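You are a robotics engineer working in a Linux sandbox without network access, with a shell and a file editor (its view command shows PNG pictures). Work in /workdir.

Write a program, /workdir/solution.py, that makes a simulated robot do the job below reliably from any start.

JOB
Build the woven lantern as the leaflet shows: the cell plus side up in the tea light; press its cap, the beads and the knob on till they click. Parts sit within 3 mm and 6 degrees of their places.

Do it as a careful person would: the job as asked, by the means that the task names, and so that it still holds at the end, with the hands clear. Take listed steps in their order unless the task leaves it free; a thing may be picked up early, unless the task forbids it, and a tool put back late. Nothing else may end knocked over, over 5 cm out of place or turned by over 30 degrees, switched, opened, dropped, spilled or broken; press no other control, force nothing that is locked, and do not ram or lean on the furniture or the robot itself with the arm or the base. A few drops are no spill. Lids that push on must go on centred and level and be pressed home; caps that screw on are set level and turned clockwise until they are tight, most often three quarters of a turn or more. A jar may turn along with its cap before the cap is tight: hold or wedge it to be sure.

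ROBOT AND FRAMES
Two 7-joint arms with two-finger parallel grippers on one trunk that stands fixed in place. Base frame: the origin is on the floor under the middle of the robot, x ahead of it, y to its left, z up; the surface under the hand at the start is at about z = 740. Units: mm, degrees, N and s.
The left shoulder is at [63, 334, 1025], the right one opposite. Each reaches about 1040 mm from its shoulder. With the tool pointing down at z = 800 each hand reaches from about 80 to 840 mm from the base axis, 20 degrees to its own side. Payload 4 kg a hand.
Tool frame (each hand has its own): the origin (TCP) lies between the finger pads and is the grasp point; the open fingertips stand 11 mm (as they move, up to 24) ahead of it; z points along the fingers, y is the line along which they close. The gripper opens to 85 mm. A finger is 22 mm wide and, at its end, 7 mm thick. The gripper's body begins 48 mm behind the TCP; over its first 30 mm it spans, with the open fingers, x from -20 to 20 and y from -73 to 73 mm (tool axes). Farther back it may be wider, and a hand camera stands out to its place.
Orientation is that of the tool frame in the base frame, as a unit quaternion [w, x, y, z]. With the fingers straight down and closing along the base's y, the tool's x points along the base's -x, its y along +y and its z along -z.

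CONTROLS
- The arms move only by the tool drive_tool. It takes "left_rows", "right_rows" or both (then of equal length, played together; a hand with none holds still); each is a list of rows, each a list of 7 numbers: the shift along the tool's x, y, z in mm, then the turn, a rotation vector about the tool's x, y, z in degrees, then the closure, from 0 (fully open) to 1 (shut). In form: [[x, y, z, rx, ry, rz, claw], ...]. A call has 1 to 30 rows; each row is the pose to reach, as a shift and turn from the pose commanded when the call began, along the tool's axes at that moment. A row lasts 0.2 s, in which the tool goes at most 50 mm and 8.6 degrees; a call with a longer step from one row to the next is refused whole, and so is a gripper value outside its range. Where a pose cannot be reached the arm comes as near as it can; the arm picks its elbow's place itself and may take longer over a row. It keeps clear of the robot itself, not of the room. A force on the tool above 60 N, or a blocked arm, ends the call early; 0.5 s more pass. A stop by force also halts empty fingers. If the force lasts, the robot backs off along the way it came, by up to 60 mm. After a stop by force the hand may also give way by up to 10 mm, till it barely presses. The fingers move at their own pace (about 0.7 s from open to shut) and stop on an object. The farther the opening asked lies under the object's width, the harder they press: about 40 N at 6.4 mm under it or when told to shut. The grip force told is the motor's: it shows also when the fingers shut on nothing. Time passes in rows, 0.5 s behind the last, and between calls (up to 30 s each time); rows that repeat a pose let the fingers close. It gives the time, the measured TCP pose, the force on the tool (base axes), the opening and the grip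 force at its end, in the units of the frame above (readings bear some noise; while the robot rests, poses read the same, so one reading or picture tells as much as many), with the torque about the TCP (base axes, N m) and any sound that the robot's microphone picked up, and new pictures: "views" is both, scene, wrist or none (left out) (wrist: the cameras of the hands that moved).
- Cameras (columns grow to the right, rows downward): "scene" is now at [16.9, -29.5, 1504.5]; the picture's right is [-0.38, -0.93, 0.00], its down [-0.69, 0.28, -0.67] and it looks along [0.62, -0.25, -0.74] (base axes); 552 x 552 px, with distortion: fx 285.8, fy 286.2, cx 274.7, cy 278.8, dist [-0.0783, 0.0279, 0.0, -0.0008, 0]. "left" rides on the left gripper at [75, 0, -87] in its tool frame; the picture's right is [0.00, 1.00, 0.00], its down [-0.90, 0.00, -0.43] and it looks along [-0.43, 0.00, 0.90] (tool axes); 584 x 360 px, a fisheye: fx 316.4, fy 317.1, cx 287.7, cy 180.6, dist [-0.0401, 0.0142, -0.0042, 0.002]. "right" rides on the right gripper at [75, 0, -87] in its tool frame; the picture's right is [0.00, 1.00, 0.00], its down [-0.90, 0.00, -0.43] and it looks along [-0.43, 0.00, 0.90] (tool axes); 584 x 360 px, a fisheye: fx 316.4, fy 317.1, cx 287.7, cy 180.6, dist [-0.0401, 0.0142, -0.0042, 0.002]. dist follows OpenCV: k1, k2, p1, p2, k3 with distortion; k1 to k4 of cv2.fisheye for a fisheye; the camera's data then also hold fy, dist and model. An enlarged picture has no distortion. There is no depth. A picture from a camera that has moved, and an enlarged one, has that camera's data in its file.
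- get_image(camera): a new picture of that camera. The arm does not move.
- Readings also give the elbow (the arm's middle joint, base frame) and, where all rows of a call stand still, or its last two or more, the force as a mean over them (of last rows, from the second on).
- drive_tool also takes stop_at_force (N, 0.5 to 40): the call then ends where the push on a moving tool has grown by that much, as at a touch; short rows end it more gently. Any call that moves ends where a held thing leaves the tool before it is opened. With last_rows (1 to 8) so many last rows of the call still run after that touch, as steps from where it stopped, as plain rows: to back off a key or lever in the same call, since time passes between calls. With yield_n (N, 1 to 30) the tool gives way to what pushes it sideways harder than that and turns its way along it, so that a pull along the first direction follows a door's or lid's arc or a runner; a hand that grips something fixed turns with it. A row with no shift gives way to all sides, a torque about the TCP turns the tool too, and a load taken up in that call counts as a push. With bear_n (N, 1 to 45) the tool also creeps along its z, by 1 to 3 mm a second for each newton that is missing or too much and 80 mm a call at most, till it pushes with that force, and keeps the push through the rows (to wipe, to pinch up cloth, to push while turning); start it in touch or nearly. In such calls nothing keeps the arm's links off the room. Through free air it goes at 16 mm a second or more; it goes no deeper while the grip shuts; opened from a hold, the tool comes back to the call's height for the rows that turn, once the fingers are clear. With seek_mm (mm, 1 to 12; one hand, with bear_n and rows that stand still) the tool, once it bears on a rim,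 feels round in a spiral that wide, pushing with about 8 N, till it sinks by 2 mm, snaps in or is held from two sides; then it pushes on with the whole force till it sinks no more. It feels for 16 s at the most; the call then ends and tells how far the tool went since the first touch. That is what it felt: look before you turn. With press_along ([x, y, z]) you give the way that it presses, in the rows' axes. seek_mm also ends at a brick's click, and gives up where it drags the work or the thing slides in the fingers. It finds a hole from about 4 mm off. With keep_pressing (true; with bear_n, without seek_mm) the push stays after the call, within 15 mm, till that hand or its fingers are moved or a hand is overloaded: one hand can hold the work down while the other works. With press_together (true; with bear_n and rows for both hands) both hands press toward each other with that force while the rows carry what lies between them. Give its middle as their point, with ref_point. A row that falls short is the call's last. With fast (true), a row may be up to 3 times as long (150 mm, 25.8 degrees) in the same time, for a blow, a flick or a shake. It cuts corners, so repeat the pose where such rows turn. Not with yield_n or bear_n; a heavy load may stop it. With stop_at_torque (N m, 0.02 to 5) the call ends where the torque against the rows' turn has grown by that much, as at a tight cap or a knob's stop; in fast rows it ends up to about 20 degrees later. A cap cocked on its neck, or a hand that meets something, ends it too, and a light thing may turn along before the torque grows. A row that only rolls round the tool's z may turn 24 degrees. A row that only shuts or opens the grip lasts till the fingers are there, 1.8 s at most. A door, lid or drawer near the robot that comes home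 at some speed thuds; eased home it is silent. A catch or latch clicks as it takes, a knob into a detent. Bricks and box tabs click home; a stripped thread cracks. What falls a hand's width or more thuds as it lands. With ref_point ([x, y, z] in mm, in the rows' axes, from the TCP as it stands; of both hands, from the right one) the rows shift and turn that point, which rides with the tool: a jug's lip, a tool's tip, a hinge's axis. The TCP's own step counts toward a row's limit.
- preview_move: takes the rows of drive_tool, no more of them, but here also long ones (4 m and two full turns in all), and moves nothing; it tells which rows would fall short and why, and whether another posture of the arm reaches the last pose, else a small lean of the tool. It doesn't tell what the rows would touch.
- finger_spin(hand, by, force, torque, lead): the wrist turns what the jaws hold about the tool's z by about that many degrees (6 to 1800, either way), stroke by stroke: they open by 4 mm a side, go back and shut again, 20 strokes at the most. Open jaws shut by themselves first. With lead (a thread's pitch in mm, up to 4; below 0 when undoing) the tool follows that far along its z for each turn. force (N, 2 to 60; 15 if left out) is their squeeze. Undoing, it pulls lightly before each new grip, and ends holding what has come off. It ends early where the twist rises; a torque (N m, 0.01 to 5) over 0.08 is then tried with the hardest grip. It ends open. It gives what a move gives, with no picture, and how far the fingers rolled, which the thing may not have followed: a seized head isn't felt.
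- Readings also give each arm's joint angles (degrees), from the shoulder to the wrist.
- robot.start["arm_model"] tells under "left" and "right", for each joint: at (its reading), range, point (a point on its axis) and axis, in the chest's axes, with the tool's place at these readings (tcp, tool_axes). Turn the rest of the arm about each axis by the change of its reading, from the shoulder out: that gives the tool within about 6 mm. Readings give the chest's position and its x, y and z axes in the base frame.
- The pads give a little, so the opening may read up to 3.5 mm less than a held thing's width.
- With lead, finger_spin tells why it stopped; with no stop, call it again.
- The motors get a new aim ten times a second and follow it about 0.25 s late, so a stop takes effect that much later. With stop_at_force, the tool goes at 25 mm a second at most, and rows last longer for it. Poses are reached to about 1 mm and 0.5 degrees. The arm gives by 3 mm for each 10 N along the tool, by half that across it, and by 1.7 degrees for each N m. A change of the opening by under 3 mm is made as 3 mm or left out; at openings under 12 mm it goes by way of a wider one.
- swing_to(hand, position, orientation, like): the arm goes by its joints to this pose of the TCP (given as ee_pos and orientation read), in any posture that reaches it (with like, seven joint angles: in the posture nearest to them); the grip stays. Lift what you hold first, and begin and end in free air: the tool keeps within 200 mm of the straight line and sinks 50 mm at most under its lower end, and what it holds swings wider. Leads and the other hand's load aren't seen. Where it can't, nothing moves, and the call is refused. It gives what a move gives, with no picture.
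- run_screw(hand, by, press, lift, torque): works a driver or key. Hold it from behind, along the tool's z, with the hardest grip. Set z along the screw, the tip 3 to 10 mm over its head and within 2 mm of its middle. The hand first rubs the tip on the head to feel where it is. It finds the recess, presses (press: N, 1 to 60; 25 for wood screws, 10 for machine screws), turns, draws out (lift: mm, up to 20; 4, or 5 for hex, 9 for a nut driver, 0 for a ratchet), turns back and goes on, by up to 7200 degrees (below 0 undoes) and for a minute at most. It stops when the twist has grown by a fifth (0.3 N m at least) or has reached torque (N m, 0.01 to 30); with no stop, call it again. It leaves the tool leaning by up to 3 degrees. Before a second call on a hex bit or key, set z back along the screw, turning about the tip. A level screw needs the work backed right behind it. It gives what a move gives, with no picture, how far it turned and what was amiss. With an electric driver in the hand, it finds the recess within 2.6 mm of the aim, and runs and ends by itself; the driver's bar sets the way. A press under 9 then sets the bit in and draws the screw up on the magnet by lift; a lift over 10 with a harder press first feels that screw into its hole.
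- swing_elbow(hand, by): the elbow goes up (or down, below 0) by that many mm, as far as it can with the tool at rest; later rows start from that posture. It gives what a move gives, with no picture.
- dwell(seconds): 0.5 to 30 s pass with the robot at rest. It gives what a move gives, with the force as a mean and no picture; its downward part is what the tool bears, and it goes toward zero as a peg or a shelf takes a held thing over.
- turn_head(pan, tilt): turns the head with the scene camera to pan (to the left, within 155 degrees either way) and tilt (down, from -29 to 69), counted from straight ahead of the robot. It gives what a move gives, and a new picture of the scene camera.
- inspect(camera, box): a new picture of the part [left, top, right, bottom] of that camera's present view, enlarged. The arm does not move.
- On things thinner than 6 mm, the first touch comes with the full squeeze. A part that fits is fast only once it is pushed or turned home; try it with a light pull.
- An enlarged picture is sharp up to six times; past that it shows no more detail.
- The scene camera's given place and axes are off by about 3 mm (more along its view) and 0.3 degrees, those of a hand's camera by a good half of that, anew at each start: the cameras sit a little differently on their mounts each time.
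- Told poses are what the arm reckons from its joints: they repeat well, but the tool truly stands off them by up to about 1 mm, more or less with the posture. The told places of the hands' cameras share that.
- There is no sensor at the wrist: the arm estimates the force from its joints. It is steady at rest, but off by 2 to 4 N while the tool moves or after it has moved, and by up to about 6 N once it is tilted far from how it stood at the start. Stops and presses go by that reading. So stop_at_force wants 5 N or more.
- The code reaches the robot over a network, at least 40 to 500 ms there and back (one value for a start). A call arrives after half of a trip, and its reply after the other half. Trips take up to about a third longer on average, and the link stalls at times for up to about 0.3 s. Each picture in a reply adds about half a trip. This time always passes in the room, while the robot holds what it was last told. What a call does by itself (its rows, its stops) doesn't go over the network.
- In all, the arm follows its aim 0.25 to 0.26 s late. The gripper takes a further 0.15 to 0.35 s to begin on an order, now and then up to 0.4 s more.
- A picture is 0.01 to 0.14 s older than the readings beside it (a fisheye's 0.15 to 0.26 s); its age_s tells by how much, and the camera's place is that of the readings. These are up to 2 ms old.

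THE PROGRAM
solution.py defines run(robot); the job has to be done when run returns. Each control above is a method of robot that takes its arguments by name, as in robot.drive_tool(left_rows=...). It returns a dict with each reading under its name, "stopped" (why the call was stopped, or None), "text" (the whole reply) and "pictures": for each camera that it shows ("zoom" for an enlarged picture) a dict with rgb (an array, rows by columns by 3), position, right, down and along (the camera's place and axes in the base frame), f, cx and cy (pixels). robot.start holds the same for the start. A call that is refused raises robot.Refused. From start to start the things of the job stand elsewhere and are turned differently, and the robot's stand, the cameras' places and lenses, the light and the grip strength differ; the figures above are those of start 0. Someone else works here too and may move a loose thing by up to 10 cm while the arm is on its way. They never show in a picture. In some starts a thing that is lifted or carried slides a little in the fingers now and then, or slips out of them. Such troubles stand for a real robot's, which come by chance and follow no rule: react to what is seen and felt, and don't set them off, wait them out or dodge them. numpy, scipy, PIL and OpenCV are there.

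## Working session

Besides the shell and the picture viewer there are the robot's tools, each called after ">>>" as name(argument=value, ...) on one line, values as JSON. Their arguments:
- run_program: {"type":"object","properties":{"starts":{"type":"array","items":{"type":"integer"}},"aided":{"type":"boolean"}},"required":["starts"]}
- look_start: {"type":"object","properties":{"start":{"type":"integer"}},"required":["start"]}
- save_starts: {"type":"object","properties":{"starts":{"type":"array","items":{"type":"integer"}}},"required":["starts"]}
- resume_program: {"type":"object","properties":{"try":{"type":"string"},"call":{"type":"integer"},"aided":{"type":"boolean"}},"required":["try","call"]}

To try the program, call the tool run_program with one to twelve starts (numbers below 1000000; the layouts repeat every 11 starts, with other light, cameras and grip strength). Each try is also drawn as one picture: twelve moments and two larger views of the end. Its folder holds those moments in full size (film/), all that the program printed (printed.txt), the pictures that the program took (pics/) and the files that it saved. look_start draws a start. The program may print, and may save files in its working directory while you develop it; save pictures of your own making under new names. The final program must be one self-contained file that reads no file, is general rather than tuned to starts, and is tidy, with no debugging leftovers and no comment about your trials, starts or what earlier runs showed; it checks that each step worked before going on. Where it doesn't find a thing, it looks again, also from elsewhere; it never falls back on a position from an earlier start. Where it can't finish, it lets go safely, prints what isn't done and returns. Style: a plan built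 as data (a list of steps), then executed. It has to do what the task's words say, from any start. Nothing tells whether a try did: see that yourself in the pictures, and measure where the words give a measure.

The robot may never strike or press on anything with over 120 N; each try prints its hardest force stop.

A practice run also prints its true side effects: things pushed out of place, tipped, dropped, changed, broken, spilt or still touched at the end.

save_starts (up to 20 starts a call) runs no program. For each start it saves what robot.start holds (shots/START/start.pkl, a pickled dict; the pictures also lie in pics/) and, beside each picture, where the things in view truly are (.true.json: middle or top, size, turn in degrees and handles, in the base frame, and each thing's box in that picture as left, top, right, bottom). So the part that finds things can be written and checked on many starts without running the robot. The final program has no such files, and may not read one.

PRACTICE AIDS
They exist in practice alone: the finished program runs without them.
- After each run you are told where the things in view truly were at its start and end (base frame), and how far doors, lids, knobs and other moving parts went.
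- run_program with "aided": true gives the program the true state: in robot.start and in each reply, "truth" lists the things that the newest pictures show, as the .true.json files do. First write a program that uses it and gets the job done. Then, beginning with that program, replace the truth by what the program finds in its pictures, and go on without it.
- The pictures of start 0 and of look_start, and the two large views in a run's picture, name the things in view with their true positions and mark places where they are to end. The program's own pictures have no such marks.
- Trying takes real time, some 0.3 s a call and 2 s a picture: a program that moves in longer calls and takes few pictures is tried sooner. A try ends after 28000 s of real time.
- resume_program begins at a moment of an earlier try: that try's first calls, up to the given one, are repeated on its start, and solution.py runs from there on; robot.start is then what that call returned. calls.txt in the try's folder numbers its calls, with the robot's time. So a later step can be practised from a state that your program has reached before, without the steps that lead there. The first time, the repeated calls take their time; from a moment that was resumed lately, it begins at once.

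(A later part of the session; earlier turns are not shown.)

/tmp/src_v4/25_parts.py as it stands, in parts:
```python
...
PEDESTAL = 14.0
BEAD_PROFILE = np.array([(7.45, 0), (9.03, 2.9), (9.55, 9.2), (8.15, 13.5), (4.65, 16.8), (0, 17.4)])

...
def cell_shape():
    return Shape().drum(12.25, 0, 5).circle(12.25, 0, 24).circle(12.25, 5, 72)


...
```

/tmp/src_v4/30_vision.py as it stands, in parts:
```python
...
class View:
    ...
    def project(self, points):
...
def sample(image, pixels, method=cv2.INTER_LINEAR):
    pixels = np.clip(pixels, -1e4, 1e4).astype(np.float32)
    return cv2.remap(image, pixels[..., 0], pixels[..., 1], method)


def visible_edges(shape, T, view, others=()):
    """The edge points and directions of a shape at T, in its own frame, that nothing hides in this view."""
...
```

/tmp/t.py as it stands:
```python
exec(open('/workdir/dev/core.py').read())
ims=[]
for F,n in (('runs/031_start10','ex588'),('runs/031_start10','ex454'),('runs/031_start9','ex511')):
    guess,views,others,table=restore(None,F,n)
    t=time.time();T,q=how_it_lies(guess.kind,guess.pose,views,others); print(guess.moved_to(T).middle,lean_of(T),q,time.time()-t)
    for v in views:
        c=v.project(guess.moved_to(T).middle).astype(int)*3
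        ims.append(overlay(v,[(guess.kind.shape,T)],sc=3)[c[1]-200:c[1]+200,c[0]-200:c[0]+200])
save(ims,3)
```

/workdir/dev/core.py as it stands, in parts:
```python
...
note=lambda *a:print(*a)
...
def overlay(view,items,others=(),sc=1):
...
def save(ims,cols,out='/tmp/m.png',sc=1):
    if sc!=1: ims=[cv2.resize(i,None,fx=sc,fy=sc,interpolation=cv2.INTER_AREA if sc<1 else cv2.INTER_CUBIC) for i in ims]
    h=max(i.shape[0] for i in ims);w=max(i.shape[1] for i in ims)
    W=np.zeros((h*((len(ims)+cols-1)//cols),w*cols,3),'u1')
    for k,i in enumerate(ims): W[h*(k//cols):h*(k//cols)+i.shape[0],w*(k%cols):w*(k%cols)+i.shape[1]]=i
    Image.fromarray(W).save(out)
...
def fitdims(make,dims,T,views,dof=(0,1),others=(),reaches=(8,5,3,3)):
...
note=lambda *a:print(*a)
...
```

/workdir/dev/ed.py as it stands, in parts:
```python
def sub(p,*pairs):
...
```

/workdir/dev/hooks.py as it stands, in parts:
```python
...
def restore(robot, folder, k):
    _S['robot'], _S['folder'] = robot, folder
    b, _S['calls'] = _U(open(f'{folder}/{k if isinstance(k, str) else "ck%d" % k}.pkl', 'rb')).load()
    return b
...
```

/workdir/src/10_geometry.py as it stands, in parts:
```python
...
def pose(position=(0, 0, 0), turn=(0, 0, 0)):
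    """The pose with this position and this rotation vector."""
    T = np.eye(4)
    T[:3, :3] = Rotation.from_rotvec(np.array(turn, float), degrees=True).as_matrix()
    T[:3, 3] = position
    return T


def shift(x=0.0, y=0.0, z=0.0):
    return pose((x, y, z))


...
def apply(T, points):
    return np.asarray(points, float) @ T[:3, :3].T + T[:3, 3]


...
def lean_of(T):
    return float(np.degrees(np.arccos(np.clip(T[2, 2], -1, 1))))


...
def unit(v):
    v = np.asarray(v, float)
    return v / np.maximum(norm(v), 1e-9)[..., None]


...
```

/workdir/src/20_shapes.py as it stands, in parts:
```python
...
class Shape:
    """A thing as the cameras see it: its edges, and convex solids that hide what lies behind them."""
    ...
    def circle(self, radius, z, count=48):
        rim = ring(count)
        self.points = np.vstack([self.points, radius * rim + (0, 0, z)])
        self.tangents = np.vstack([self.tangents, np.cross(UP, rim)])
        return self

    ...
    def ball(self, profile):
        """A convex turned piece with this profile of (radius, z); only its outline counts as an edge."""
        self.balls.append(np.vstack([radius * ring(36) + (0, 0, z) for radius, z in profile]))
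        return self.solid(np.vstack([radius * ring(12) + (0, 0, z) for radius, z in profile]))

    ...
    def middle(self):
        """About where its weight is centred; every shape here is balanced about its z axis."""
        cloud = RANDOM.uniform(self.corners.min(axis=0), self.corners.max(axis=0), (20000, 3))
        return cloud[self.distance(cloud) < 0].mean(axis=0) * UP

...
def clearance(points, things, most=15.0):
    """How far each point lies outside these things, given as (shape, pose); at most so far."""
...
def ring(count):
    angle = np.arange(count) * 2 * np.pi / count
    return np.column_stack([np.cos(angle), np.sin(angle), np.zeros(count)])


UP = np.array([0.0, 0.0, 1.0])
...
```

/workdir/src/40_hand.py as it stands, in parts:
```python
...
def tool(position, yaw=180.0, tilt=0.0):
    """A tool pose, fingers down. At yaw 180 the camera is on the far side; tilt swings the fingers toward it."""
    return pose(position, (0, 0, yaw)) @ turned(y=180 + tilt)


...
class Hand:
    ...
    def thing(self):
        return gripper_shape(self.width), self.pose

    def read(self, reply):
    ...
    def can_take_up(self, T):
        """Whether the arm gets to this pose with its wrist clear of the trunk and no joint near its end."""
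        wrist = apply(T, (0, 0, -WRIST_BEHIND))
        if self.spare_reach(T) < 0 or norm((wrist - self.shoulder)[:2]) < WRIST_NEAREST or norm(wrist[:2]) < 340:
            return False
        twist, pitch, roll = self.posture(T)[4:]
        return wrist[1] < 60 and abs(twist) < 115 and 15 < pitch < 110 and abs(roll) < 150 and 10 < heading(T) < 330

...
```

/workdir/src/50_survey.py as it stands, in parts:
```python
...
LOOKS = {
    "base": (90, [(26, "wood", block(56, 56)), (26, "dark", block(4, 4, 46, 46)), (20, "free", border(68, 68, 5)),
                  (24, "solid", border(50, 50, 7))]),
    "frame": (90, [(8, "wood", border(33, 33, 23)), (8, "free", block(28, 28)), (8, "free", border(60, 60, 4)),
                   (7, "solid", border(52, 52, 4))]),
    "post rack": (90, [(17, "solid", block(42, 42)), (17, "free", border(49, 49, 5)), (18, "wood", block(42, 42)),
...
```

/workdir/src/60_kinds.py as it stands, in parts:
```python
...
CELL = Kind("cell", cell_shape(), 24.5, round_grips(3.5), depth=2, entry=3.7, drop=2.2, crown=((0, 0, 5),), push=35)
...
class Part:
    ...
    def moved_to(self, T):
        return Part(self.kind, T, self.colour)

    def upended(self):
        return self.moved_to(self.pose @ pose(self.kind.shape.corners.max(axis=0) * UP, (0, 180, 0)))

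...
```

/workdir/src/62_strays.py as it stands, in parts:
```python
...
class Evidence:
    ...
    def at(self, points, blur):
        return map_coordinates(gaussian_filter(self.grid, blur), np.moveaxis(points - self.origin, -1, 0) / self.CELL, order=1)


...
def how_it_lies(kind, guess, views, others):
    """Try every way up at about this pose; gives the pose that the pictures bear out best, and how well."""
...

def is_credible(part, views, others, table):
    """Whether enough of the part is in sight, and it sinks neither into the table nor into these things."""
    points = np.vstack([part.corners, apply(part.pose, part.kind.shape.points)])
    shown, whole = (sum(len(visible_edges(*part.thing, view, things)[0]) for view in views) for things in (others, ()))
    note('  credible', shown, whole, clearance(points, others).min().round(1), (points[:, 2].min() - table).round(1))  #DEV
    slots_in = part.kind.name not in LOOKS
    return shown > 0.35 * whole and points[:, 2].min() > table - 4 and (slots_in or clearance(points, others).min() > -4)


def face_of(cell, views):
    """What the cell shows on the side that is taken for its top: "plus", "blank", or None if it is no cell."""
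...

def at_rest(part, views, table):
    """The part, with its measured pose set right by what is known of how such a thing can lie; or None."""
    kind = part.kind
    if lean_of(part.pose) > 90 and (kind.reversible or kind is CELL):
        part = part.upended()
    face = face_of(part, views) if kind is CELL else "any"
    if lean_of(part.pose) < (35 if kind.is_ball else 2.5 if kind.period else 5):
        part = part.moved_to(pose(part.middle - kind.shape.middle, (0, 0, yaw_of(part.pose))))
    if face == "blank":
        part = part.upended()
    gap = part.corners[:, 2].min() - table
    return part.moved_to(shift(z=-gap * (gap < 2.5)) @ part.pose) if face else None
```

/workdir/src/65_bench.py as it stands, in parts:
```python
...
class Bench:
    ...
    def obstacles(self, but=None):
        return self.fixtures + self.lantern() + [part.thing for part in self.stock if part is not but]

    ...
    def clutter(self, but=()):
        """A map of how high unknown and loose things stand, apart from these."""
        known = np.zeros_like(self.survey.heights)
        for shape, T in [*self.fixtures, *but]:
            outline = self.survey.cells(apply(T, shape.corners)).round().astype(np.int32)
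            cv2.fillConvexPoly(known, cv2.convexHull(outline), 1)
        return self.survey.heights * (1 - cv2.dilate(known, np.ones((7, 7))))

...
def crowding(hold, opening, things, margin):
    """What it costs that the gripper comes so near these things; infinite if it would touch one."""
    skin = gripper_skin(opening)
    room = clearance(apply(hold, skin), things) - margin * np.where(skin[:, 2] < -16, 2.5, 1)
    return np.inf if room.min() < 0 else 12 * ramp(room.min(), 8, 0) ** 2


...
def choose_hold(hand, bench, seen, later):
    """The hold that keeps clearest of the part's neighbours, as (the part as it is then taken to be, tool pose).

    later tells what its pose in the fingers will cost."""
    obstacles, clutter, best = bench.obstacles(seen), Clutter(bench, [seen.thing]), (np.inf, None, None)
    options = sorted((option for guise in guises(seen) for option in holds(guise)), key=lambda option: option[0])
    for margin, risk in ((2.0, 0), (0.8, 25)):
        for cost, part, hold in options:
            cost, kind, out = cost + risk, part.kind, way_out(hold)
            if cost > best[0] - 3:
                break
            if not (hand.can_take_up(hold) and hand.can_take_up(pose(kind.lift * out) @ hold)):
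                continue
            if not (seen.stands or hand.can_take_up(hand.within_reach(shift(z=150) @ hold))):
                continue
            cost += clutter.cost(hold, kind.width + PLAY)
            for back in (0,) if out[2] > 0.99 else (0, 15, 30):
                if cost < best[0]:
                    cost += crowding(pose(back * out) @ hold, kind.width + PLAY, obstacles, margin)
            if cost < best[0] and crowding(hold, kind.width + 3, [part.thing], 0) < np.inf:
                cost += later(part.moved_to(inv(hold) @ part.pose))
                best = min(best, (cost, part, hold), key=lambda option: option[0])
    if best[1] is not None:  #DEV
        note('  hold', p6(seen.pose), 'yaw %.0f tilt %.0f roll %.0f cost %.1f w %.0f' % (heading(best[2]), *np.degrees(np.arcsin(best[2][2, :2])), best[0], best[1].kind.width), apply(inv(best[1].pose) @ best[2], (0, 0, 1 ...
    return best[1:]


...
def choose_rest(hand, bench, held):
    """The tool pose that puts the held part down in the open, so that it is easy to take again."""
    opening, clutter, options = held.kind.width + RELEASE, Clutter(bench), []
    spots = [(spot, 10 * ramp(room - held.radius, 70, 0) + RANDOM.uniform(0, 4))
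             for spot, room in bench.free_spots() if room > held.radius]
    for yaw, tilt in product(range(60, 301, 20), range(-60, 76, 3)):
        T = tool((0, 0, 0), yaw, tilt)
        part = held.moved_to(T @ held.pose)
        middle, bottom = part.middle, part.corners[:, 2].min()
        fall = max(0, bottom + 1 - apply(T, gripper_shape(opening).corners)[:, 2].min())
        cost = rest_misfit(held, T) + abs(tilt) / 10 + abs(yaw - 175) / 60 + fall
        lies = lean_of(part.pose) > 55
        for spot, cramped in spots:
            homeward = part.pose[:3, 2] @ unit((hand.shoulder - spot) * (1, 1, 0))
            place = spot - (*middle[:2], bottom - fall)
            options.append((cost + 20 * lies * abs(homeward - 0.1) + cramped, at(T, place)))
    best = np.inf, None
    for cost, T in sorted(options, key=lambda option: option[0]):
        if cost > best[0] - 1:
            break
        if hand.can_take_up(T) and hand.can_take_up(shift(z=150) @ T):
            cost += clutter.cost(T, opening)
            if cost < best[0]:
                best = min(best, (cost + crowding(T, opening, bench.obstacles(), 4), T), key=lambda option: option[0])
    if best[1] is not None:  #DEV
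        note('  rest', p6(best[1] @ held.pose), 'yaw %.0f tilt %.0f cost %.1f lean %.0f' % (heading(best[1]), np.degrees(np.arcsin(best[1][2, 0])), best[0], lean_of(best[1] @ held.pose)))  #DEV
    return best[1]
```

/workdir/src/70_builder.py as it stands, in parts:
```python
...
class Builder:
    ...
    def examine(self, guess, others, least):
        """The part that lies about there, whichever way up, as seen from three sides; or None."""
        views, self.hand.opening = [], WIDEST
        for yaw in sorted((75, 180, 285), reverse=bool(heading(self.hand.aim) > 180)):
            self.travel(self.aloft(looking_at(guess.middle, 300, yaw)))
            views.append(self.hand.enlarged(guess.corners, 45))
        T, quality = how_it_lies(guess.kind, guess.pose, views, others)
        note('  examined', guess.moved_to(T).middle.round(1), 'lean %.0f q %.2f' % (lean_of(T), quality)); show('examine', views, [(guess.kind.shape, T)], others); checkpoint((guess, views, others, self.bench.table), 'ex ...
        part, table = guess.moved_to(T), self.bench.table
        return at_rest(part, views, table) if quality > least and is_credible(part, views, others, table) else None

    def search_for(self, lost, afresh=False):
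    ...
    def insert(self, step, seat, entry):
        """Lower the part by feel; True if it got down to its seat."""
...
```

View /tmp/m.png

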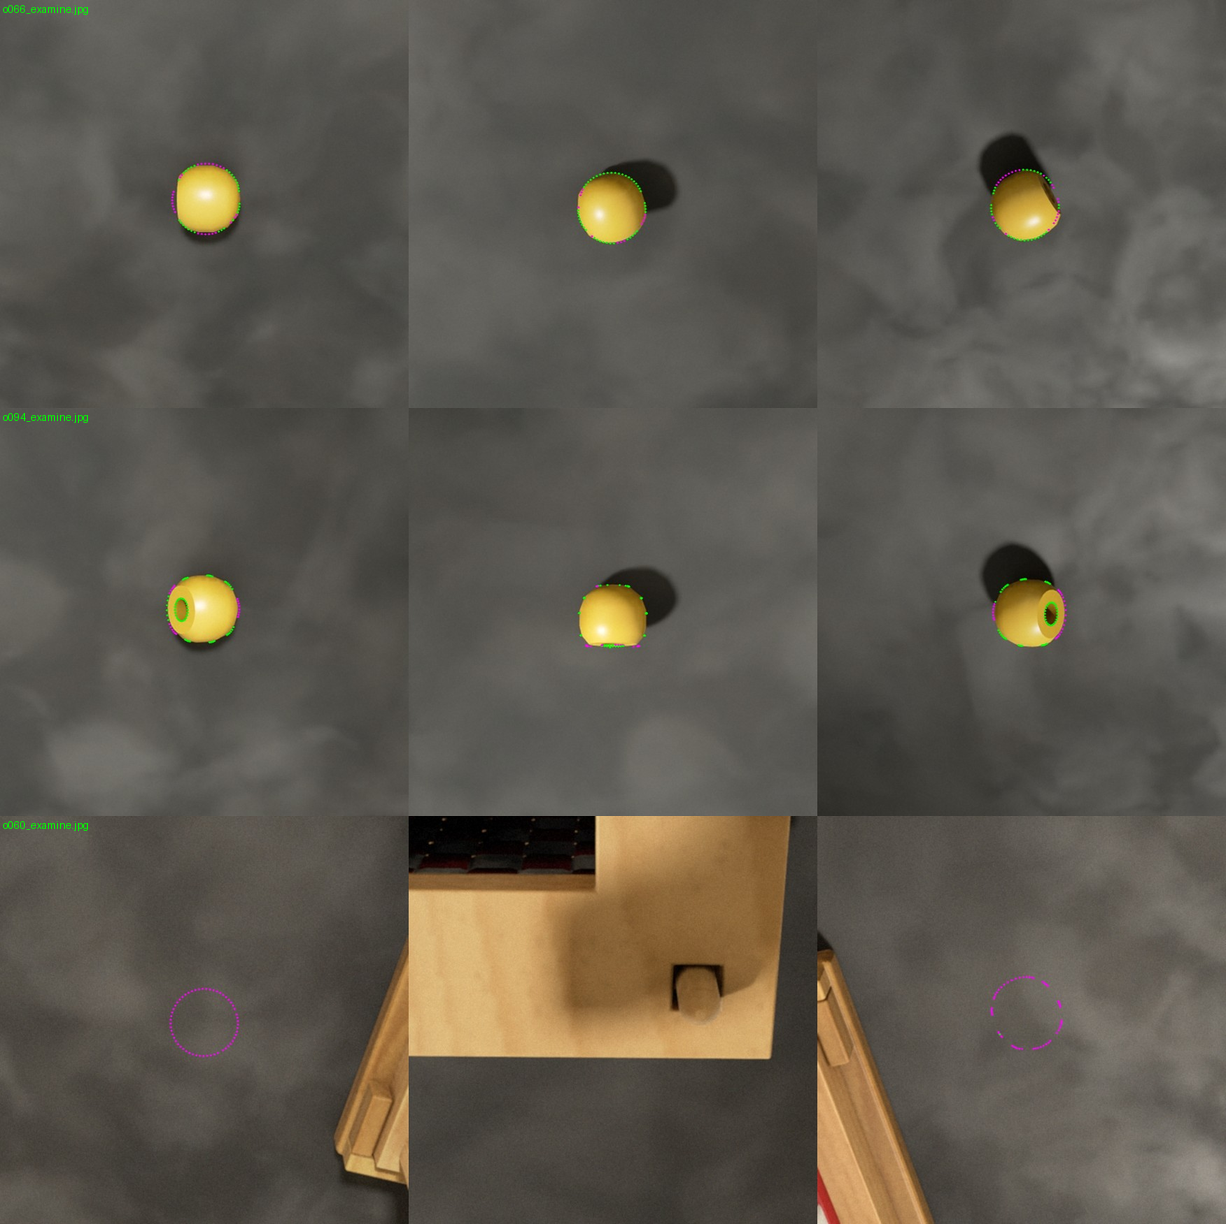

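```bash
cd /workdir; sed -i '/tangents.append(np.cross(unit(sight), rim))/d' src/20_shapes.py; python3 /tmp/t.py
```

```text
[ 383.94 -272.62  749.52] 120.8553798565406 0.788 13.334877014160156
[ 297.2  -358.24  749.18] 90.02301108076064 0.6666666666666666 13.467531204223633
[ 792.06 -467.96  748.4 ] 121.81221172646808 0.8293650793650794 13.328009366989136
```

View /tmp/m.png

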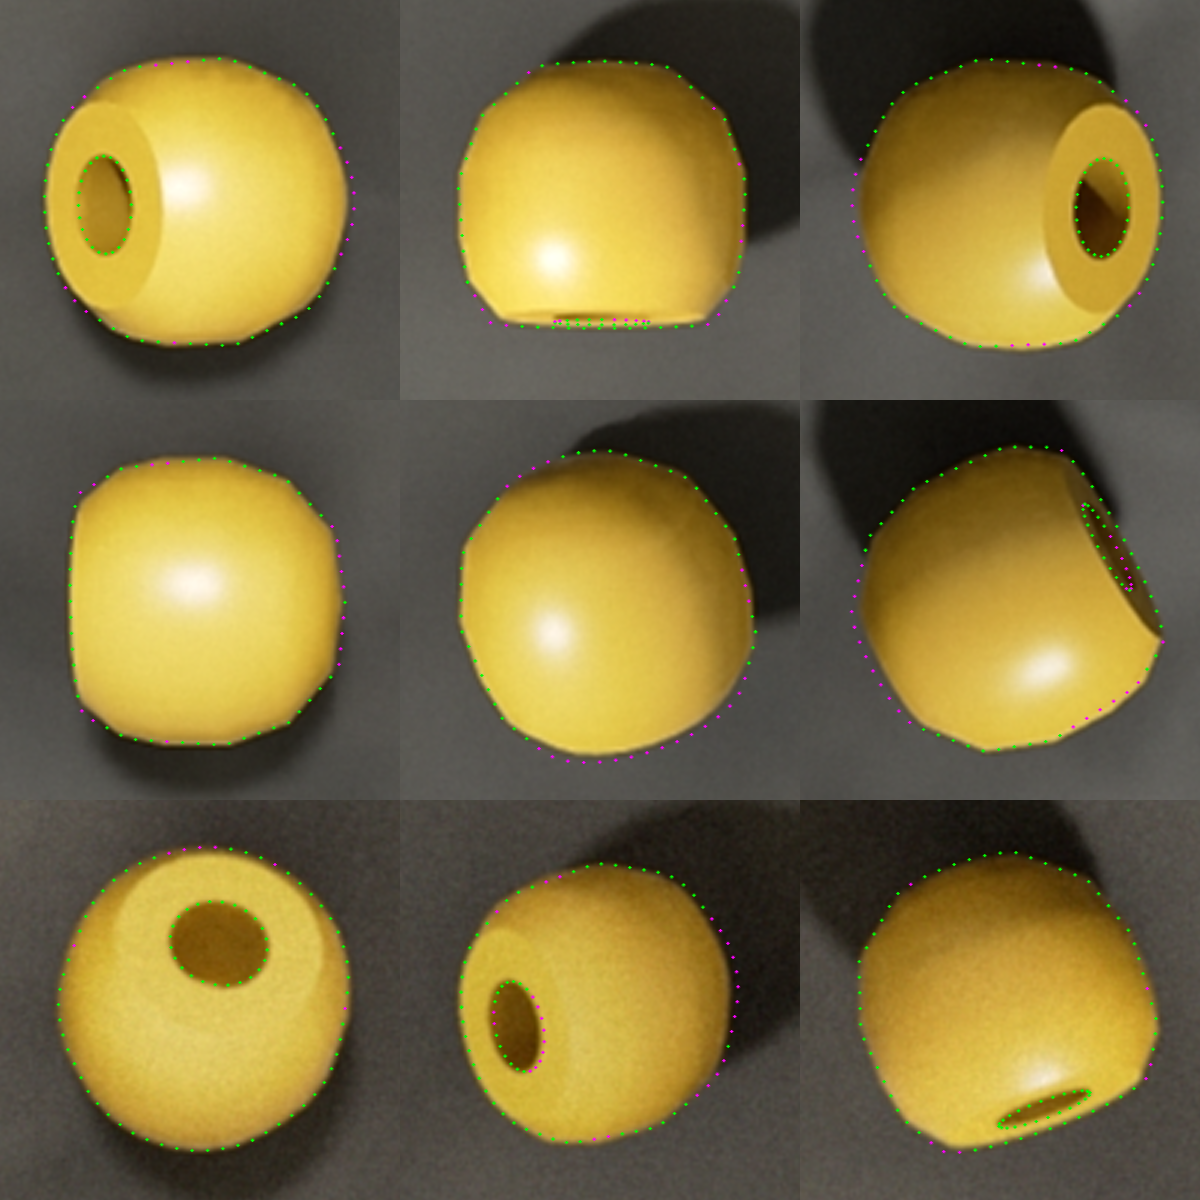

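```bash
cd /workdir; cat > /tmp/t2.py <<'EOF'
exec(open('/workdir/dev/core.py').read())
def make(r0,r1,z1,r2,z2,z3,r4,z4,r5,z5,z6,h):
    return Shape().ball(np.array([(r0,0),(r1,z1),(r2,z2),(r2,z3),(r4,z4),(r5,z5),(0,z6)])).circle(h,0,24)
for F,n in (('runs/031_start10','ex588'),('runs/031_start10','ex454'),('runs/031_start9','ex511'),('runs/031_start9','ex565')):
    guess,views,others,table=restore(None,F,n)
    T,q=how_it_lies(guess.kind,guess.pose,views,others)
    fitdims(make,[6.9,8.8,2.7,9.5,6.2,10.3,8,14,4.8,16.5,17,3.2],T,views,dof=(0,1,2,3,4),reaches=(4,3,3,2))
EOF
python3 /tmp/t2.py
```

```text
[ 377.19 -272.63  753.6    -0.06  121.59    0.11] [ 6.97  9.03  2.72  9.54  5.38  9.65  8.07 13.56  3.81 17.   16.21  3.21]
[ 289.45 -360.41  748.95  -34.5    82.28  -11.44] [ 6.36  8.78  2.42  9.59  5.52  9.83  8.1  13.89  5.15 16.4  17.45  6.25]
[ 790.81 -461.47  752.48  111.08   52.67  -17.09] [ 7.36  9.1   2.98  9.53  5.34  9.5   8.32 13.15  4.13 16.69 17.58  3.15]
[ 790.01 -248.21  752.92 -123.8     4.98   -8.6 ] [ 6.56  9.06  2.97  9.57  5.65  9.84  7.68 14.62  4.19 16.47 17.4   3.09]
```

```bash
cd /workdir; cat > /tmp/e1.py <<'EOF'
import sys; sys.path.insert(0,'dev')
from ed import sub
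sub('src/25_parts.py', ('BEAD_PROFILE =','\n'), 'BEAD_PROFILE = np.array([(6.9, 0), (9, 2.8), (9.55, 5.5), (9.55, 9.7), (8.05, 13.8), (4.5, 16.5), (0, 17.2)])')
sub('src/65_bench.py',
'''        lies = lean_of(part.pose) > 55
        for spot, cramped in spots:
            homeward = part.pose[:3, 2] @ unit((hand.shoulder - spot) * (1, 1, 0))
            place = spot - (*middle[:2], bottom - fall)
            options.append((cost + 20 * lies * abs(homeward - 0.1) + cramped, at(T, place)))
    best = np.inf, None
''','''        options += [(cost + cramped, at(T, spot - (*middle[:2], bottom - fall))) for spot, cramped in spots]

    def hindrance(T):
        if not (hand.can_take_up(T) and hand.can_take_up(shift(z=150) @ T)):
            return np.inf
        cost = clutter.cost(T, opening)
        return cost if cost > 100 else cost + crowding(T, opening, bench.obstacles(), 4)

    best = np.inf, None
''',
('        if hand.can_take_up(T) and hand.can_take_up(shift(z=150) @ T):\n            cost += clutter','    if best[1] is not None:  #DEV\n        note(\'  rest\''),
'''        cost, part = cost + hindrance(T), held.moved_to(T @ held.pose)
        if cost < best[0] and lean_of(part.pose) > 30:
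            way = np.degrees(np.arctan2(part.pose[1, 2], part.pose[0, 2]))
            anew = [tool(part.middle + 20 * UP, yaw, tilt) for yaw, tilt in ((way, 60), (way + 180, -45))]
            cost += min(100, *map(hindrance, anew))
        best = min(best, (cost, T), key=lambda option: option[0])
''')
EOF
python3 /tmp/e1.py
cat > /tmp/t.py <<'EOF'
exec(open('/workdir/dev/core.py').read())
ims=[]
for F,n in (('runs/031_start8','ex152'),('runs/031_start8','ex336')):
    guess,views,others,table=restore(None,F,n)
    t=time.time();T,q=how_it_lies(guess.kind,guess.pose,views,others); p=guess.moved_to(T); print(p.middle,lean_of(T),q,time.time()-t)
    print([T[:3,2]@unit(v.eye-p.middle) for v in views]); face_of(p,views); face_of(p.upended(),views)
    for v in views:
        c=v.project(guess.moved_to(T).middle).astype(int)*3
        ims.append(overlay(v,[(guess.kind.shape,T)],sc=3)[c[1]-200:c[1]+200,c[0]-200:c[0]+200])
save(ims,3)
EOF
python3 /tmp/t.py
```

```text
[ 665.64 -304.49  752.51] 90.67212397633187 0.6699029126213593 14.048546314239502
[np.float64(0.4110128485322724), np.float64(-0.07857843880365818), np.float64(-0.39038206522855273)]
  plus [0.1, 0.0, 0.08] [0.3, 0.11, 0.16]
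  plus [0.09, 0.01, 0.0] [0.18, 0.38, 0.02]
[ 898.5  -375.51  869.64] 81.87541667348705 0.6987951807228916 10.94150161743164
[np.float64(0.5650470961842855), np.float64(0.27973193873146723), np.float64(0.006873628009508038)]
  plus [0.04, 0.0, 0.0] [0.02, 0.0, 0.0]
  plus [0.03, 0.0, 0.0] [0.07, 0.0, 0.0]
```

View /tmp/m.png

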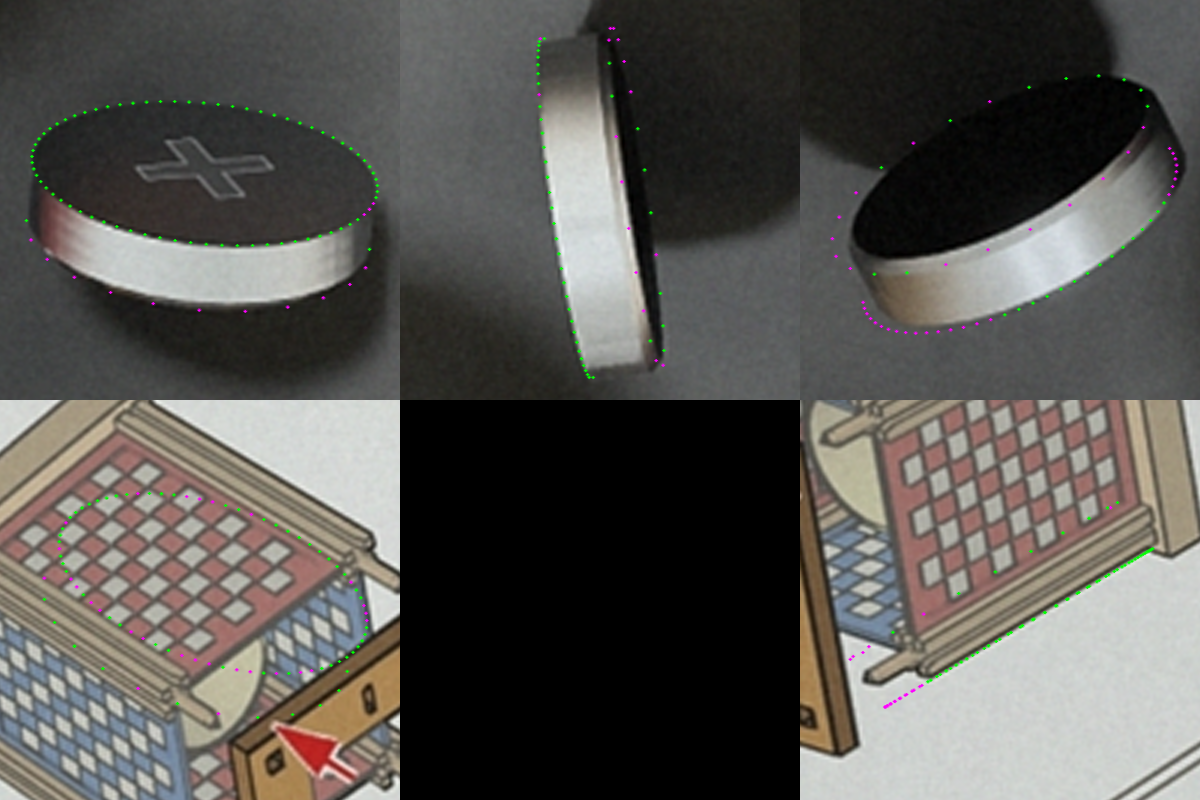

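```bash
cd /workdir; cat > /tmp/e1.py <<'EOF'
import sys; sys.path.insert(0,'dev')
from ed import sub
sub('src/25_parts.py', 'circle(12.25, 0, 24)', 'circle(12.25, 0.7, 24)')
sub('src/62_strays.py',
('def is_credible(','def at_rest('),
'''def is_credible(part, views, others, bench):
    """Whether enough of the part is in sight, and it rests on the table or on these things without sinking in."""
    points = np.vstack([part.corners, apply(part.pose, part.kind.shape.points)])
    shown, whole = (sum(len(visible_edges(*part.thing, view, things)[0]) for view in views) for things in (others, ()))
    height = points[:, 2].min() - bench.table
    borne = height < 25 or clearance(points, [thing for thing in others if thing[0] not in dict(bench.bounds)]).min() < 4
    sunk = height < -4 or (part.kind.name in LOOKS and clearance(points, others).min() < -4)
    note('  credible', shown, whole, clearance(points, others).min().round(1), height.round(1), borne)  #DEV
    return shown > 0.35 * whole and borne and not sunk


def facing(part, view):
    return part.pose[:3, 2] @ unit(view.eye - part.middle)


def face_of(cell, views):
    """What the cell shows on the side that is taken for its top: "plus", "blank", or None if it is no cell."""
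    rings = apply(cell.pose, [radius * ring(48) + 5 * UP for radius in (2.8, 3.3, 3.8, 4.3, 7.5)])
    crosses, dots, best = [], [], max(facing(cell, view) for view in views)
    for view in (view for view in views if facing(cell, view) > best - 0.15):
        tones = 20 + sample(view.rgb, view.project(rings)).mean(axis=2)
        waves = np.abs(np.fft.rfft(tones[:-1].mean(axis=0)))
        crosses.append(waves[4] / waves[0] / max(best, 0.3))
        dots.append(abs(tones[:-1].mean() / tones[-1].mean() - 1))
    note('  plus', np.round(crosses, 2).tolist(), np.round(dots, 2).tolist())  #DEV
    return "plus" if np.median(crosses) > 0.08 else "blank" if np.median(dots) < 0.1 else None


''',
'''    if lean_of(part.pose) > 90 and (kind.reversible or kind is CELL):
        part = part.upended()
''','''    if kind.reversible or kind is CELL:
        part = max(part, part.upended(), key=lambda guise: max(facing(guise, view) for view in views))
''')
sub('src/70_builder.py','''        part, table = guess.moved_to(T), self.bench.table
        return at_rest(part, views, table) if quality > least and is_credible(part, views, others, table) else None
''','''        part, bench = guess.moved_to(T), self.bench
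        return at_rest(part, views, bench.table) if quality > least and is_credible(part, views, others, bench) else None
''')
EOF
python3 /tmp/e1.py; python3 /tmp/t.py; grep -h " plus " runs/03*/log.txt | awk '{$1="";$2="";print}' | sort | uniq -c | sort -k3 | head -50
```

```text
[ 665.56 -304.53  752.57] 90.78741296085842 0.7650273224043715 13.13761568069458
[np.float64(0.4092798751448284), np.float64(-0.07998896535365956), np.float64(-0.39238618323816343)]
  plus [0.17] [0.21]
  plus [0.0] [0.0]
[ 887.87 -379.09  874.34] 82.13009232698144 0.6234567901234568 10.783798694610596
[np.float64(0.5783375481972555), np.float64(0.2863974607941679), np.float64(0.007988300040935637)]
  plus [0.02] [0.02]
  plus [0.1] [0.04]
      1   plus [0.0, 0.0, 0.01] [0.11, 0.0, 0.02]
      1   plus [0.0, 0.0, 0.04] [0.0, 0.0, 0.01]
      1   plus [0.0, 0.0, 0.05] [0.0, 0.0, 0.02]
      2   plus [0.0, 0.0, 0.0] [0.0, 0.01, 0.0]
      1   plus [0.0, 0.01, 0.01] [0.07, 0.31, 0.25]
      1   plus [0.01, 0.01, 0.08] [0.03, 0.37, 0.21]
      1   plus [0.01, 0.01, 0.09] [0.05, 0.31, 0.2]
      1   plus [0.01, 0.01, 0.0] [0.25, 0.33, 0.1]
      1   plus [0.02, 0.0, 0.01] [0.03, 0.0, 0.01]
      1   plus [0.02, 0.0, 0.01] [0.03, 0.0, 0.0]
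      1   plus [0.02, 0.02, 0.09] [0.02, 0.42, 0.17]
      1   plus [0.03, 0.02, 0.09] [0.01, 0.51, 0.17]
      1   plus [0.04, 0.0, 0.0] [0.0, 0.0, 0.01]
      1   plus [0.04, 0.0, 0.0] [0.02, 0.0, 0.0]
      1   plus [0.04, 0.02, 0.09] [0.01, 0.45, 0.18]
      1   plus [0.08, 0.0, 0.01] [0.14, 0.18, 0.04]
      1   plus [0.08, 0.03, 0.02] [0.21, 0.68, 0.0]
      1   plus [0.09, 0.01, 0.01] [0.17, 0.49, 0.01]
      1   plus [0.09, 0.01, 0.01] [0.19, 0.35, 0.03]
      4   plus [0.13] [0.13]
      1   plus [0.16, 0.13, 0.18] [0.17, 0.13, 0.19]
      1   plus [0.16, 0.16, 0.18] [0.18, 0.17, 0.19]
      1   plus [0.18, 0.17, 0.19] [0.2, 0.18, 0.2]
      1   plus [0.18] [0.14]
      1   plus [0.18] [0.18]
      1   plus [0.19, 0.14, 0.19] [0.19, 0.14, 0.2]
      1   plus [0.19] [0.16]
      1   plus [0.1] [0.12]
      1   plus [0.2, 0.19, 0.21] [0.19, 0.2, 0.22]
      1   plus [0.2, 0.19, 0.21] [0.21, 0.2, 0.21]
      1   plus [0.21, 0.18, 0.21] [0.22, 0.19, 0.21]
      1   plus [0.21] [0.21]
      1   plus [0.22, 0.2, 0.22] [0.21, 0.2, 0.22]
      3   plus [0.22] [0.22]
      1   plus [0.22] [0.23]
      1   plus [0.22] [0.24]
      2   plus [0.23] [0.21]
      1   plus [0.23] [0.24]
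      1   plus [0.24] [0.24]
      1   plus [0.24] [0.26]
      3   plus [0.25] [0.26]
      1   plus [0.25] [0.31]
      1   plus [0.26] [0.29]
      2   plus [0.26] [0.3]
      1   plus [0.27] [0.28]
      3   plus [0.27] [0.3]
      1   plus [0.28] [0.31]
      1   plus [0.2] [0.19]
      1   plus [0.31] [0.29]
```

```bash
cd /workdir; sed -i 's/np.median(crosses) > 0.08/np.median(crosses) > 0.065/' src/62_strays.py; for d in runs/0[12]*; do grep -q DROP $d/log.txt 2>/dev/null || (grep -H "slipped" $d/log.txt $d/printed.txt 2>/dev/null | head -1); done
```

```text
runs/016_start5/log.txt: 131  212 TROUBLE the cell has slipped out of the fingers
runs/018_start1/log.txt: 229  362 TROUBLE the panel has slipped out of the fingers
runs/018_start4/log.txt: 337  543 TROUBLE the frame has slipped out of the fingers
runs/020_start24/log.txt: 138  229 TROUBLE the shade has slipped out of the fingers
runs/020_start6/log.txt: 112  180 TROUBLE the shade has slipped out of the fingers
```

```bash
cd /workdir; grep -n "0.065" src/62_strays.py; grep -n "hindrance" src/65_bench.py; sed -i "s/^DROPS = .*/DROPS = {'panel': .0, 'bead': .3, 'knob': .9, 'arch': .45}/" dev/x_slip.py; dev/build.sh dev/hooks.py dev/x_slip.py; python3 dev/undef.py solution.py
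```

```text
145:    return "plus" if np.median(crosses) > 0.065 else "blank" if np.median(dots) < 0.1 else None
251:    def hindrance(T):
261:        cost, part = cost + hindrance(T), held.moved_to(T @ held.pose)
265:            cost += min(100, *map(hindrance, anew))
unused local a in tube
unused local b in tube
unused local angle in edges
unused local lengths in edges
unused local y in panel_shape
unused local k in arch_shape
unused local gain in slopes
unused local reach in fit
unused local U in residuals
unused local links in gripper_solids
unused local pitch in gripper_skin
unused local claw in drive
unused local points in card_in
unused local s in unhidden_pixels
unused local ys in unhidden_pixels
unused local zs in unhidden_pixels
unused local colours in __init__
unused local posts in __init__
unused local foot in find_bounds
unused local raised in candidates
unused local heights in __init__
unused local middle in choose_rest
unused local T in residuals
unused local w in _drive
unused globals ['BEAD', 'run']
unused method _P persistent_id
unused method _U persistent_load
```

```bash
cd /workdir; ls runs | tail -3; grep -n "^DROPS" solution.py; python3 -c "import ast;ast.parse(open('solution.py').read());print('ok')"
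```

```text
031_start13
031_start8
031_start9
2034:DROPS = {'panel': .0, 'bead': .3, 'knob': .9, 'arch': .45}
ok
```

>>> run_program(starts=[14,15,16,17], aided=true)

```text
start 14: the program ran to its end; ended at 1794 s after 785 calls; force stops 0; side effects: none; picture: runs/032_start14/film.png
truly, at the start (base frame, mm): tea light body middle [572.0, -309.0, 747.0], turned -95.0 degrees; coin cell middle [520.0, -227.0, 756.0], turned -90.0 degrees; paper shade middle [640.0, -211.0, 775.0], turned -71.0 degrees; grooved post middle [718.0, -140.0, 812.0], turned -90.0 degrees; grooved post middle [772.0, -140.0, 812.0], turned -90.0 degrees; grooved post middle [718.0, -194.0, 812.0], turned -90.0 degrees; grooved post middle [772.0, -194.0, 812.0], turned -90.0 degrees; red woven panel middle [617.0, -627.0, 795.0], turned -90.0 degrees; blue woven panel middle [663.0, -627.0, 795.0], turned -90.0 degrees; red woven panel middle [755.0, -627.0, 795.0], turned -90.0 degrees; blue woven panel middle [709.0, -627.0, 795.0], turned -90.0 degrees; top frame middle [755.0, -481.0, 744.0], turned 161.0 degrees; red card arch middle [525.0, -627.0, 774.0], turned -90.0 degrees; blue card arch middle [571.0, -627.0, 778.0], turned -90.0 degrees; flame cap middle [489.0, -165.0, 755.0], turned 83.0 degrees; gold bead middle [493.0, -373.0, 749.0], turned -122.0 degrees
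truly, at the end (base frame, mm): tea light body middle [626.0, -418.0, 773.0], turned -48.0 degrees; coin cell middle [627.0, -418.0, 778.0], turned -45.0 degrees; paper shade middle [626.0, -418.0, 801.0], turned -71.0 degrees; grooved post middle [580.0, -464.0, 820.0], turned -90.0 degrees; grooved post middle [580.0, -372.0, 820.0], turned -180.0 degrees; grooved post middle [672.0, -463.0, 820.0], turned -90.0 degrees; grooved post middle [672.0, -371.0, 820.0], turned -90.0 degrees; red woven panel middle [672.0, -417.0, 816.0], turned -90.0 degrees; blue woven panel middle [626.0, -463.0, 816.0], turned 1.0 degrees; red woven panel middle [580.0, -418.0, 816.0], turned -90.0 degrees; blue woven panel middle [626.0, -371.0, 816.0], turned 0.0 degrees; top frame middle [626.0, -418.0, 872.0], turned -180.0 degrees; red card arch middle [525.0, -627.0, 774.0], turned -90.0 degrees; blue card arch middle [571.0, -627.0, 778.0], turned -90.0 degrees; flame cap middle [626.0, -418.0, 790.0], turned 80.0 degrees; gold bead middle [672.0, -463.0, 885.0], turned -149.0 degrees
cell: the cell has slipped out of the fingers
bead on the far right post: the bead has slipped out of the fingers
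bead on the near right post: the bead has slipped out of the fingers
bead on the far left post: the bead has slipped out of the fingers
Stopped: no bead was found that can be picked up

start 15: the program ran to its end; ended at 1018 s after 626 calls; force stops 0; side effects: none; picture: runs/032_start15/film.png
truly, at the start (base frame, mm): tea light body middle [578.0, -257.0, 747.0], turned 85.0 degrees; coin cell middle [520.0, -227.0, 756.0], turned -90.0 degrees; paper shade middle [723.0, -254.0, 775.0], turned 70.0 degrees; grooved post middle [718.0, -140.0, 812.0], turned -90.0 degrees; grooved post middle [772.0, -140.0, 812.0], turned -90.0 degrees; grooved post middle [718.0, -194.0, 812.0], turned -90.0 degrees; grooved post middle [772.0, -194.0, 812.0], turned -90.0 degrees; red woven panel middle [617.0, -627.0, 795.0], turned -90.0 degrees; blue woven panel middle [663.0, -627.0, 795.0], turned -90.0 degrees; red woven panel middle [755.0, -627.0, 795.0], turned -90.0 degrees; blue woven panel middle [709.0, -627.0, 795.0], turned -90.0 degrees; top frame middle [771.0, -367.0, 744.0], turned -86.0 degrees; red card arch middle [525.0, -627.0, 774.0], turned -90.0 degrees; blue card arch middle [571.0, -627.0, 778.0], turned -90.0 degrees; flame cap middle [421.0, -413.0, 755.0], turned -121.0 degrees; gold bead middle [738.0, -96.0, 749.0], turned 79.0 degrees
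truly, at the end (base frame, mm): tea light body middle [626.0, -417.0, 773.0], turned 85.0 degrees; coin cell middle [627.0, -416.0, 778.0], turned -90.0 degrees; paper shade middle [626.0, -417.0, 801.0], turned 10.0 degrees; grooved post middle [579.0, -463.0, 820.0], turned -91.0 degrees; grooved post middle [579.0, -371.0, 820.0], turned -180.0 degrees; grooved post middle [671.0, -463.0, 820.0], turned 0.0 degrees; grooved post middle [671.0, -371.0, 820.0], turned -90.0 degrees; red woven panel middle [671.0, -417.0, 816.0], turned -90.0 degrees; blue woven panel middle [626.0, -463.0, 816.0], turned 0.0 degrees; red woven panel middle [580.0, -417.0, 816.0], turned -90.0 degrees; blue woven panel middle [626.0, -371.0, 816.0], turned 0.0 degrees; top frame middle [625.0, -417.0, 872.0], turned -90.0 degrees; red card arch middle [626.0, -417.0, 898.0], turned 0.0 degrees; blue card arch middle [625.0, -417.0, 903.0], turned -90.0 degrees; flame cap middle [626.0, -417.0, 790.0], turned -120.0 degrees; gold bead middle [671.0, -463.0, 885.0], turned -13.0 degrees
bead on the near left post: the bead has slipped out of the fingers
knob: the knob has slipped out of the fingers

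start 16: the program ran to its end; ended at 2279 s after 1216 calls; force stops 0; side effects: none; picture: runs/032_start16/film.png
truly, at the start (base frame, mm): coin cell middle [520.0, -227.0, 756.0], turned -90.0 degrees; paper shade middle [343.0, -356.0, 775.0], turned 143.0 degrees; grooved post middle [718.0, -141.0, 812.0], turned -90.0 degrees; grooved post middle [772.0, -141.0, 812.0], turned -90.0 degrees; grooved post middle [718.0, -195.0, 812.0], turned -90.0 degrees; grooved post middle [772.0, -195.0, 812.0], turned -90.0 degrees; red woven panel middle [616.0, -627.0, 795.0], turned -90.0 degrees; blue woven panel middle [662.0, -628.0, 795.0], turned -90.0 degrees; red woven panel middle [754.0, -627.0, 795.0], turned -90.0 degrees; blue woven panel middle [708.0, -627.0, 795.0], turned -90.0 degrees; top frame middle [775.0, -404.0, 744.0], turned -87.0 degrees; red card arch middle [525.0, -627.0, 774.0], turned -90.0 degrees; blue card arch middle [571.0, -627.0, 778.0], turned -90.0 degrees; flame cap middle [493.0, -292.0, 755.0], turned 167.0 degrees; gold bead middle [486.0, -509.0, 749.0], turned -125.0 degrees; gold bead middle [747.0, -253.0, 749.0], turned 97.0 degrees
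truly, at the end (base frame, mm): coin cell middle [627.0, -418.0, 778.0], turned -133.0 degrees; paper shade middle [626.0, -418.0, 801.0], turned 143.0 degrees; grooved post middle [579.0, -464.0, 820.0], turned -90.0 degrees; grooved post middle [580.0, -372.0, 820.0], turned -180.0 degrees; grooved post middle [672.0, -464.0, 820.0], turned -90.0 degrees; grooved post middle [672.0, -372.0, 820.0], turned -90.0 degrees; red woven panel middle [672.0, -418.0, 816.0], turned -90.0 degrees; blue woven panel middle [626.0, -464.0, 816.0], turned 0.0 degrees; red woven panel middle [580.0, -418.0, 816.0], turned -90.0 degrees; blue woven panel middle [626.0, -372.0, 816.0], turned 0.0 degrees; top frame middle [626.0, -418.0, 872.0], turned -90.0 degrees; red card arch middle [626.0, -421.0, 898.0], turned 180.0 degrees; blue card arch middle [571.0, -627.0, 778.0], turned -90.0 degrees; flame cap middle [626.0, -418.0, 790.0], turned 168.0 degrees; gold bead middle [672.0, -372.0, 885.0], turned -158.0 degrees; gold bead middle [672.0, -464.0, 885.0], turned 82.0 degrees
bead on the near right post: the bead has slipped out of the fingers
bead on the far left post: the bead has slipped out of the fingers
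red arch: the arch has slipped out of the fingers
red arch: the arch has slipped out of the fingers
red arch: the arch doesn't go into its seat
red arch: the arch has slipped out of the fingers
red arch: the arch doesn't sit right
Stopped: no arch was found that can be picked up

start 17: the program ran to its end; ended at 961 s after 582 calls; force stops 0; side effects: none; picture: runs/032_start17/film.png
truly, at the start (base frame, mm): tea light body middle [445.0, -270.0, 747.0], turned 99.0 degrees; coin cell middle [520.0, -227.0, 756.0], turned -90.0 degrees; paper shade middle [641.0, -211.0, 775.0], turned -64.0 degrees; grooved post middle [718.0, -140.0, 812.0], turned -90.0 degrees; grooved post middle [772.0, -140.0, 812.0], turned -90.0 degrees; grooved post middle [718.0, -194.0, 812.0], turned -90.0 degrees; grooved post middle [772.0, -194.0, 812.0], turned -90.0 degrees; red woven panel middle [617.0, -627.0, 795.0], turned -90.0 degrees; blue woven panel middle [663.0, -627.0, 795.0], turned -90.0 degrees; red woven panel middle [755.0, -627.0, 795.0], turned -90.0 degrees; blue woven panel middle [709.0, -627.0, 795.0], turned -90.0 degrees; top frame middle [774.0, -411.0, 744.0], turned -84.0 degrees; red card arch middle [525.0, -627.0, 774.0], turned -90.0 degrees; blue card arch middle [571.0, -627.0, 778.0], turned -90.0 degrees; flame cap middle [669.0, -294.0, 755.0], turned -122.0 degrees; gold bead middle [487.0, -476.0, 749.0], turned -14.0 degrees
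truly, at the end (base frame, mm): tea light body middle [626.0, -418.0, 773.0], turned 101.0 degrees; coin cell middle [627.0, -417.0, 778.0], turned -90.0 degrees; paper shade middle [625.0, -417.0, 801.0], turned -19.0 degrees; grooved post middle [580.0, -463.0, 820.0], turned -90.0 degrees; grooved post middle [580.0, -371.0, 820.0], turned 180.0 degrees; grooved post middle [672.0, -463.0, 820.0], turned -90.0 degrees; grooved post middle [672.0, -371.0, 820.0], turned -90.0 degrees; red woven panel middle [672.0, -417.0, 816.0], turned -90.0 degrees; blue woven panel middle [626.0, -463.0, 816.0], turned 0.0 degrees; red woven panel middle [580.0, -418.0, 816.0], turned -90.0 degrees; blue woven panel middle [626.0, -371.0, 816.0], turned 0.0 degrees; top frame middle [626.0, -417.0, 872.0], turned -90.0 degrees; red card arch middle [626.0, -417.0, 898.0], turned 0.0 degrees; blue card arch middle [626.0, -417.0, 903.0], turned -90.0 degrees; flame cap middle [626.0, -418.0, 790.0], turned -92.0 degrees; gold bead middle [580.0, -463.0, 885.0], turned 23.0 degrees
knob: the knob has slipped out of the fingers
```

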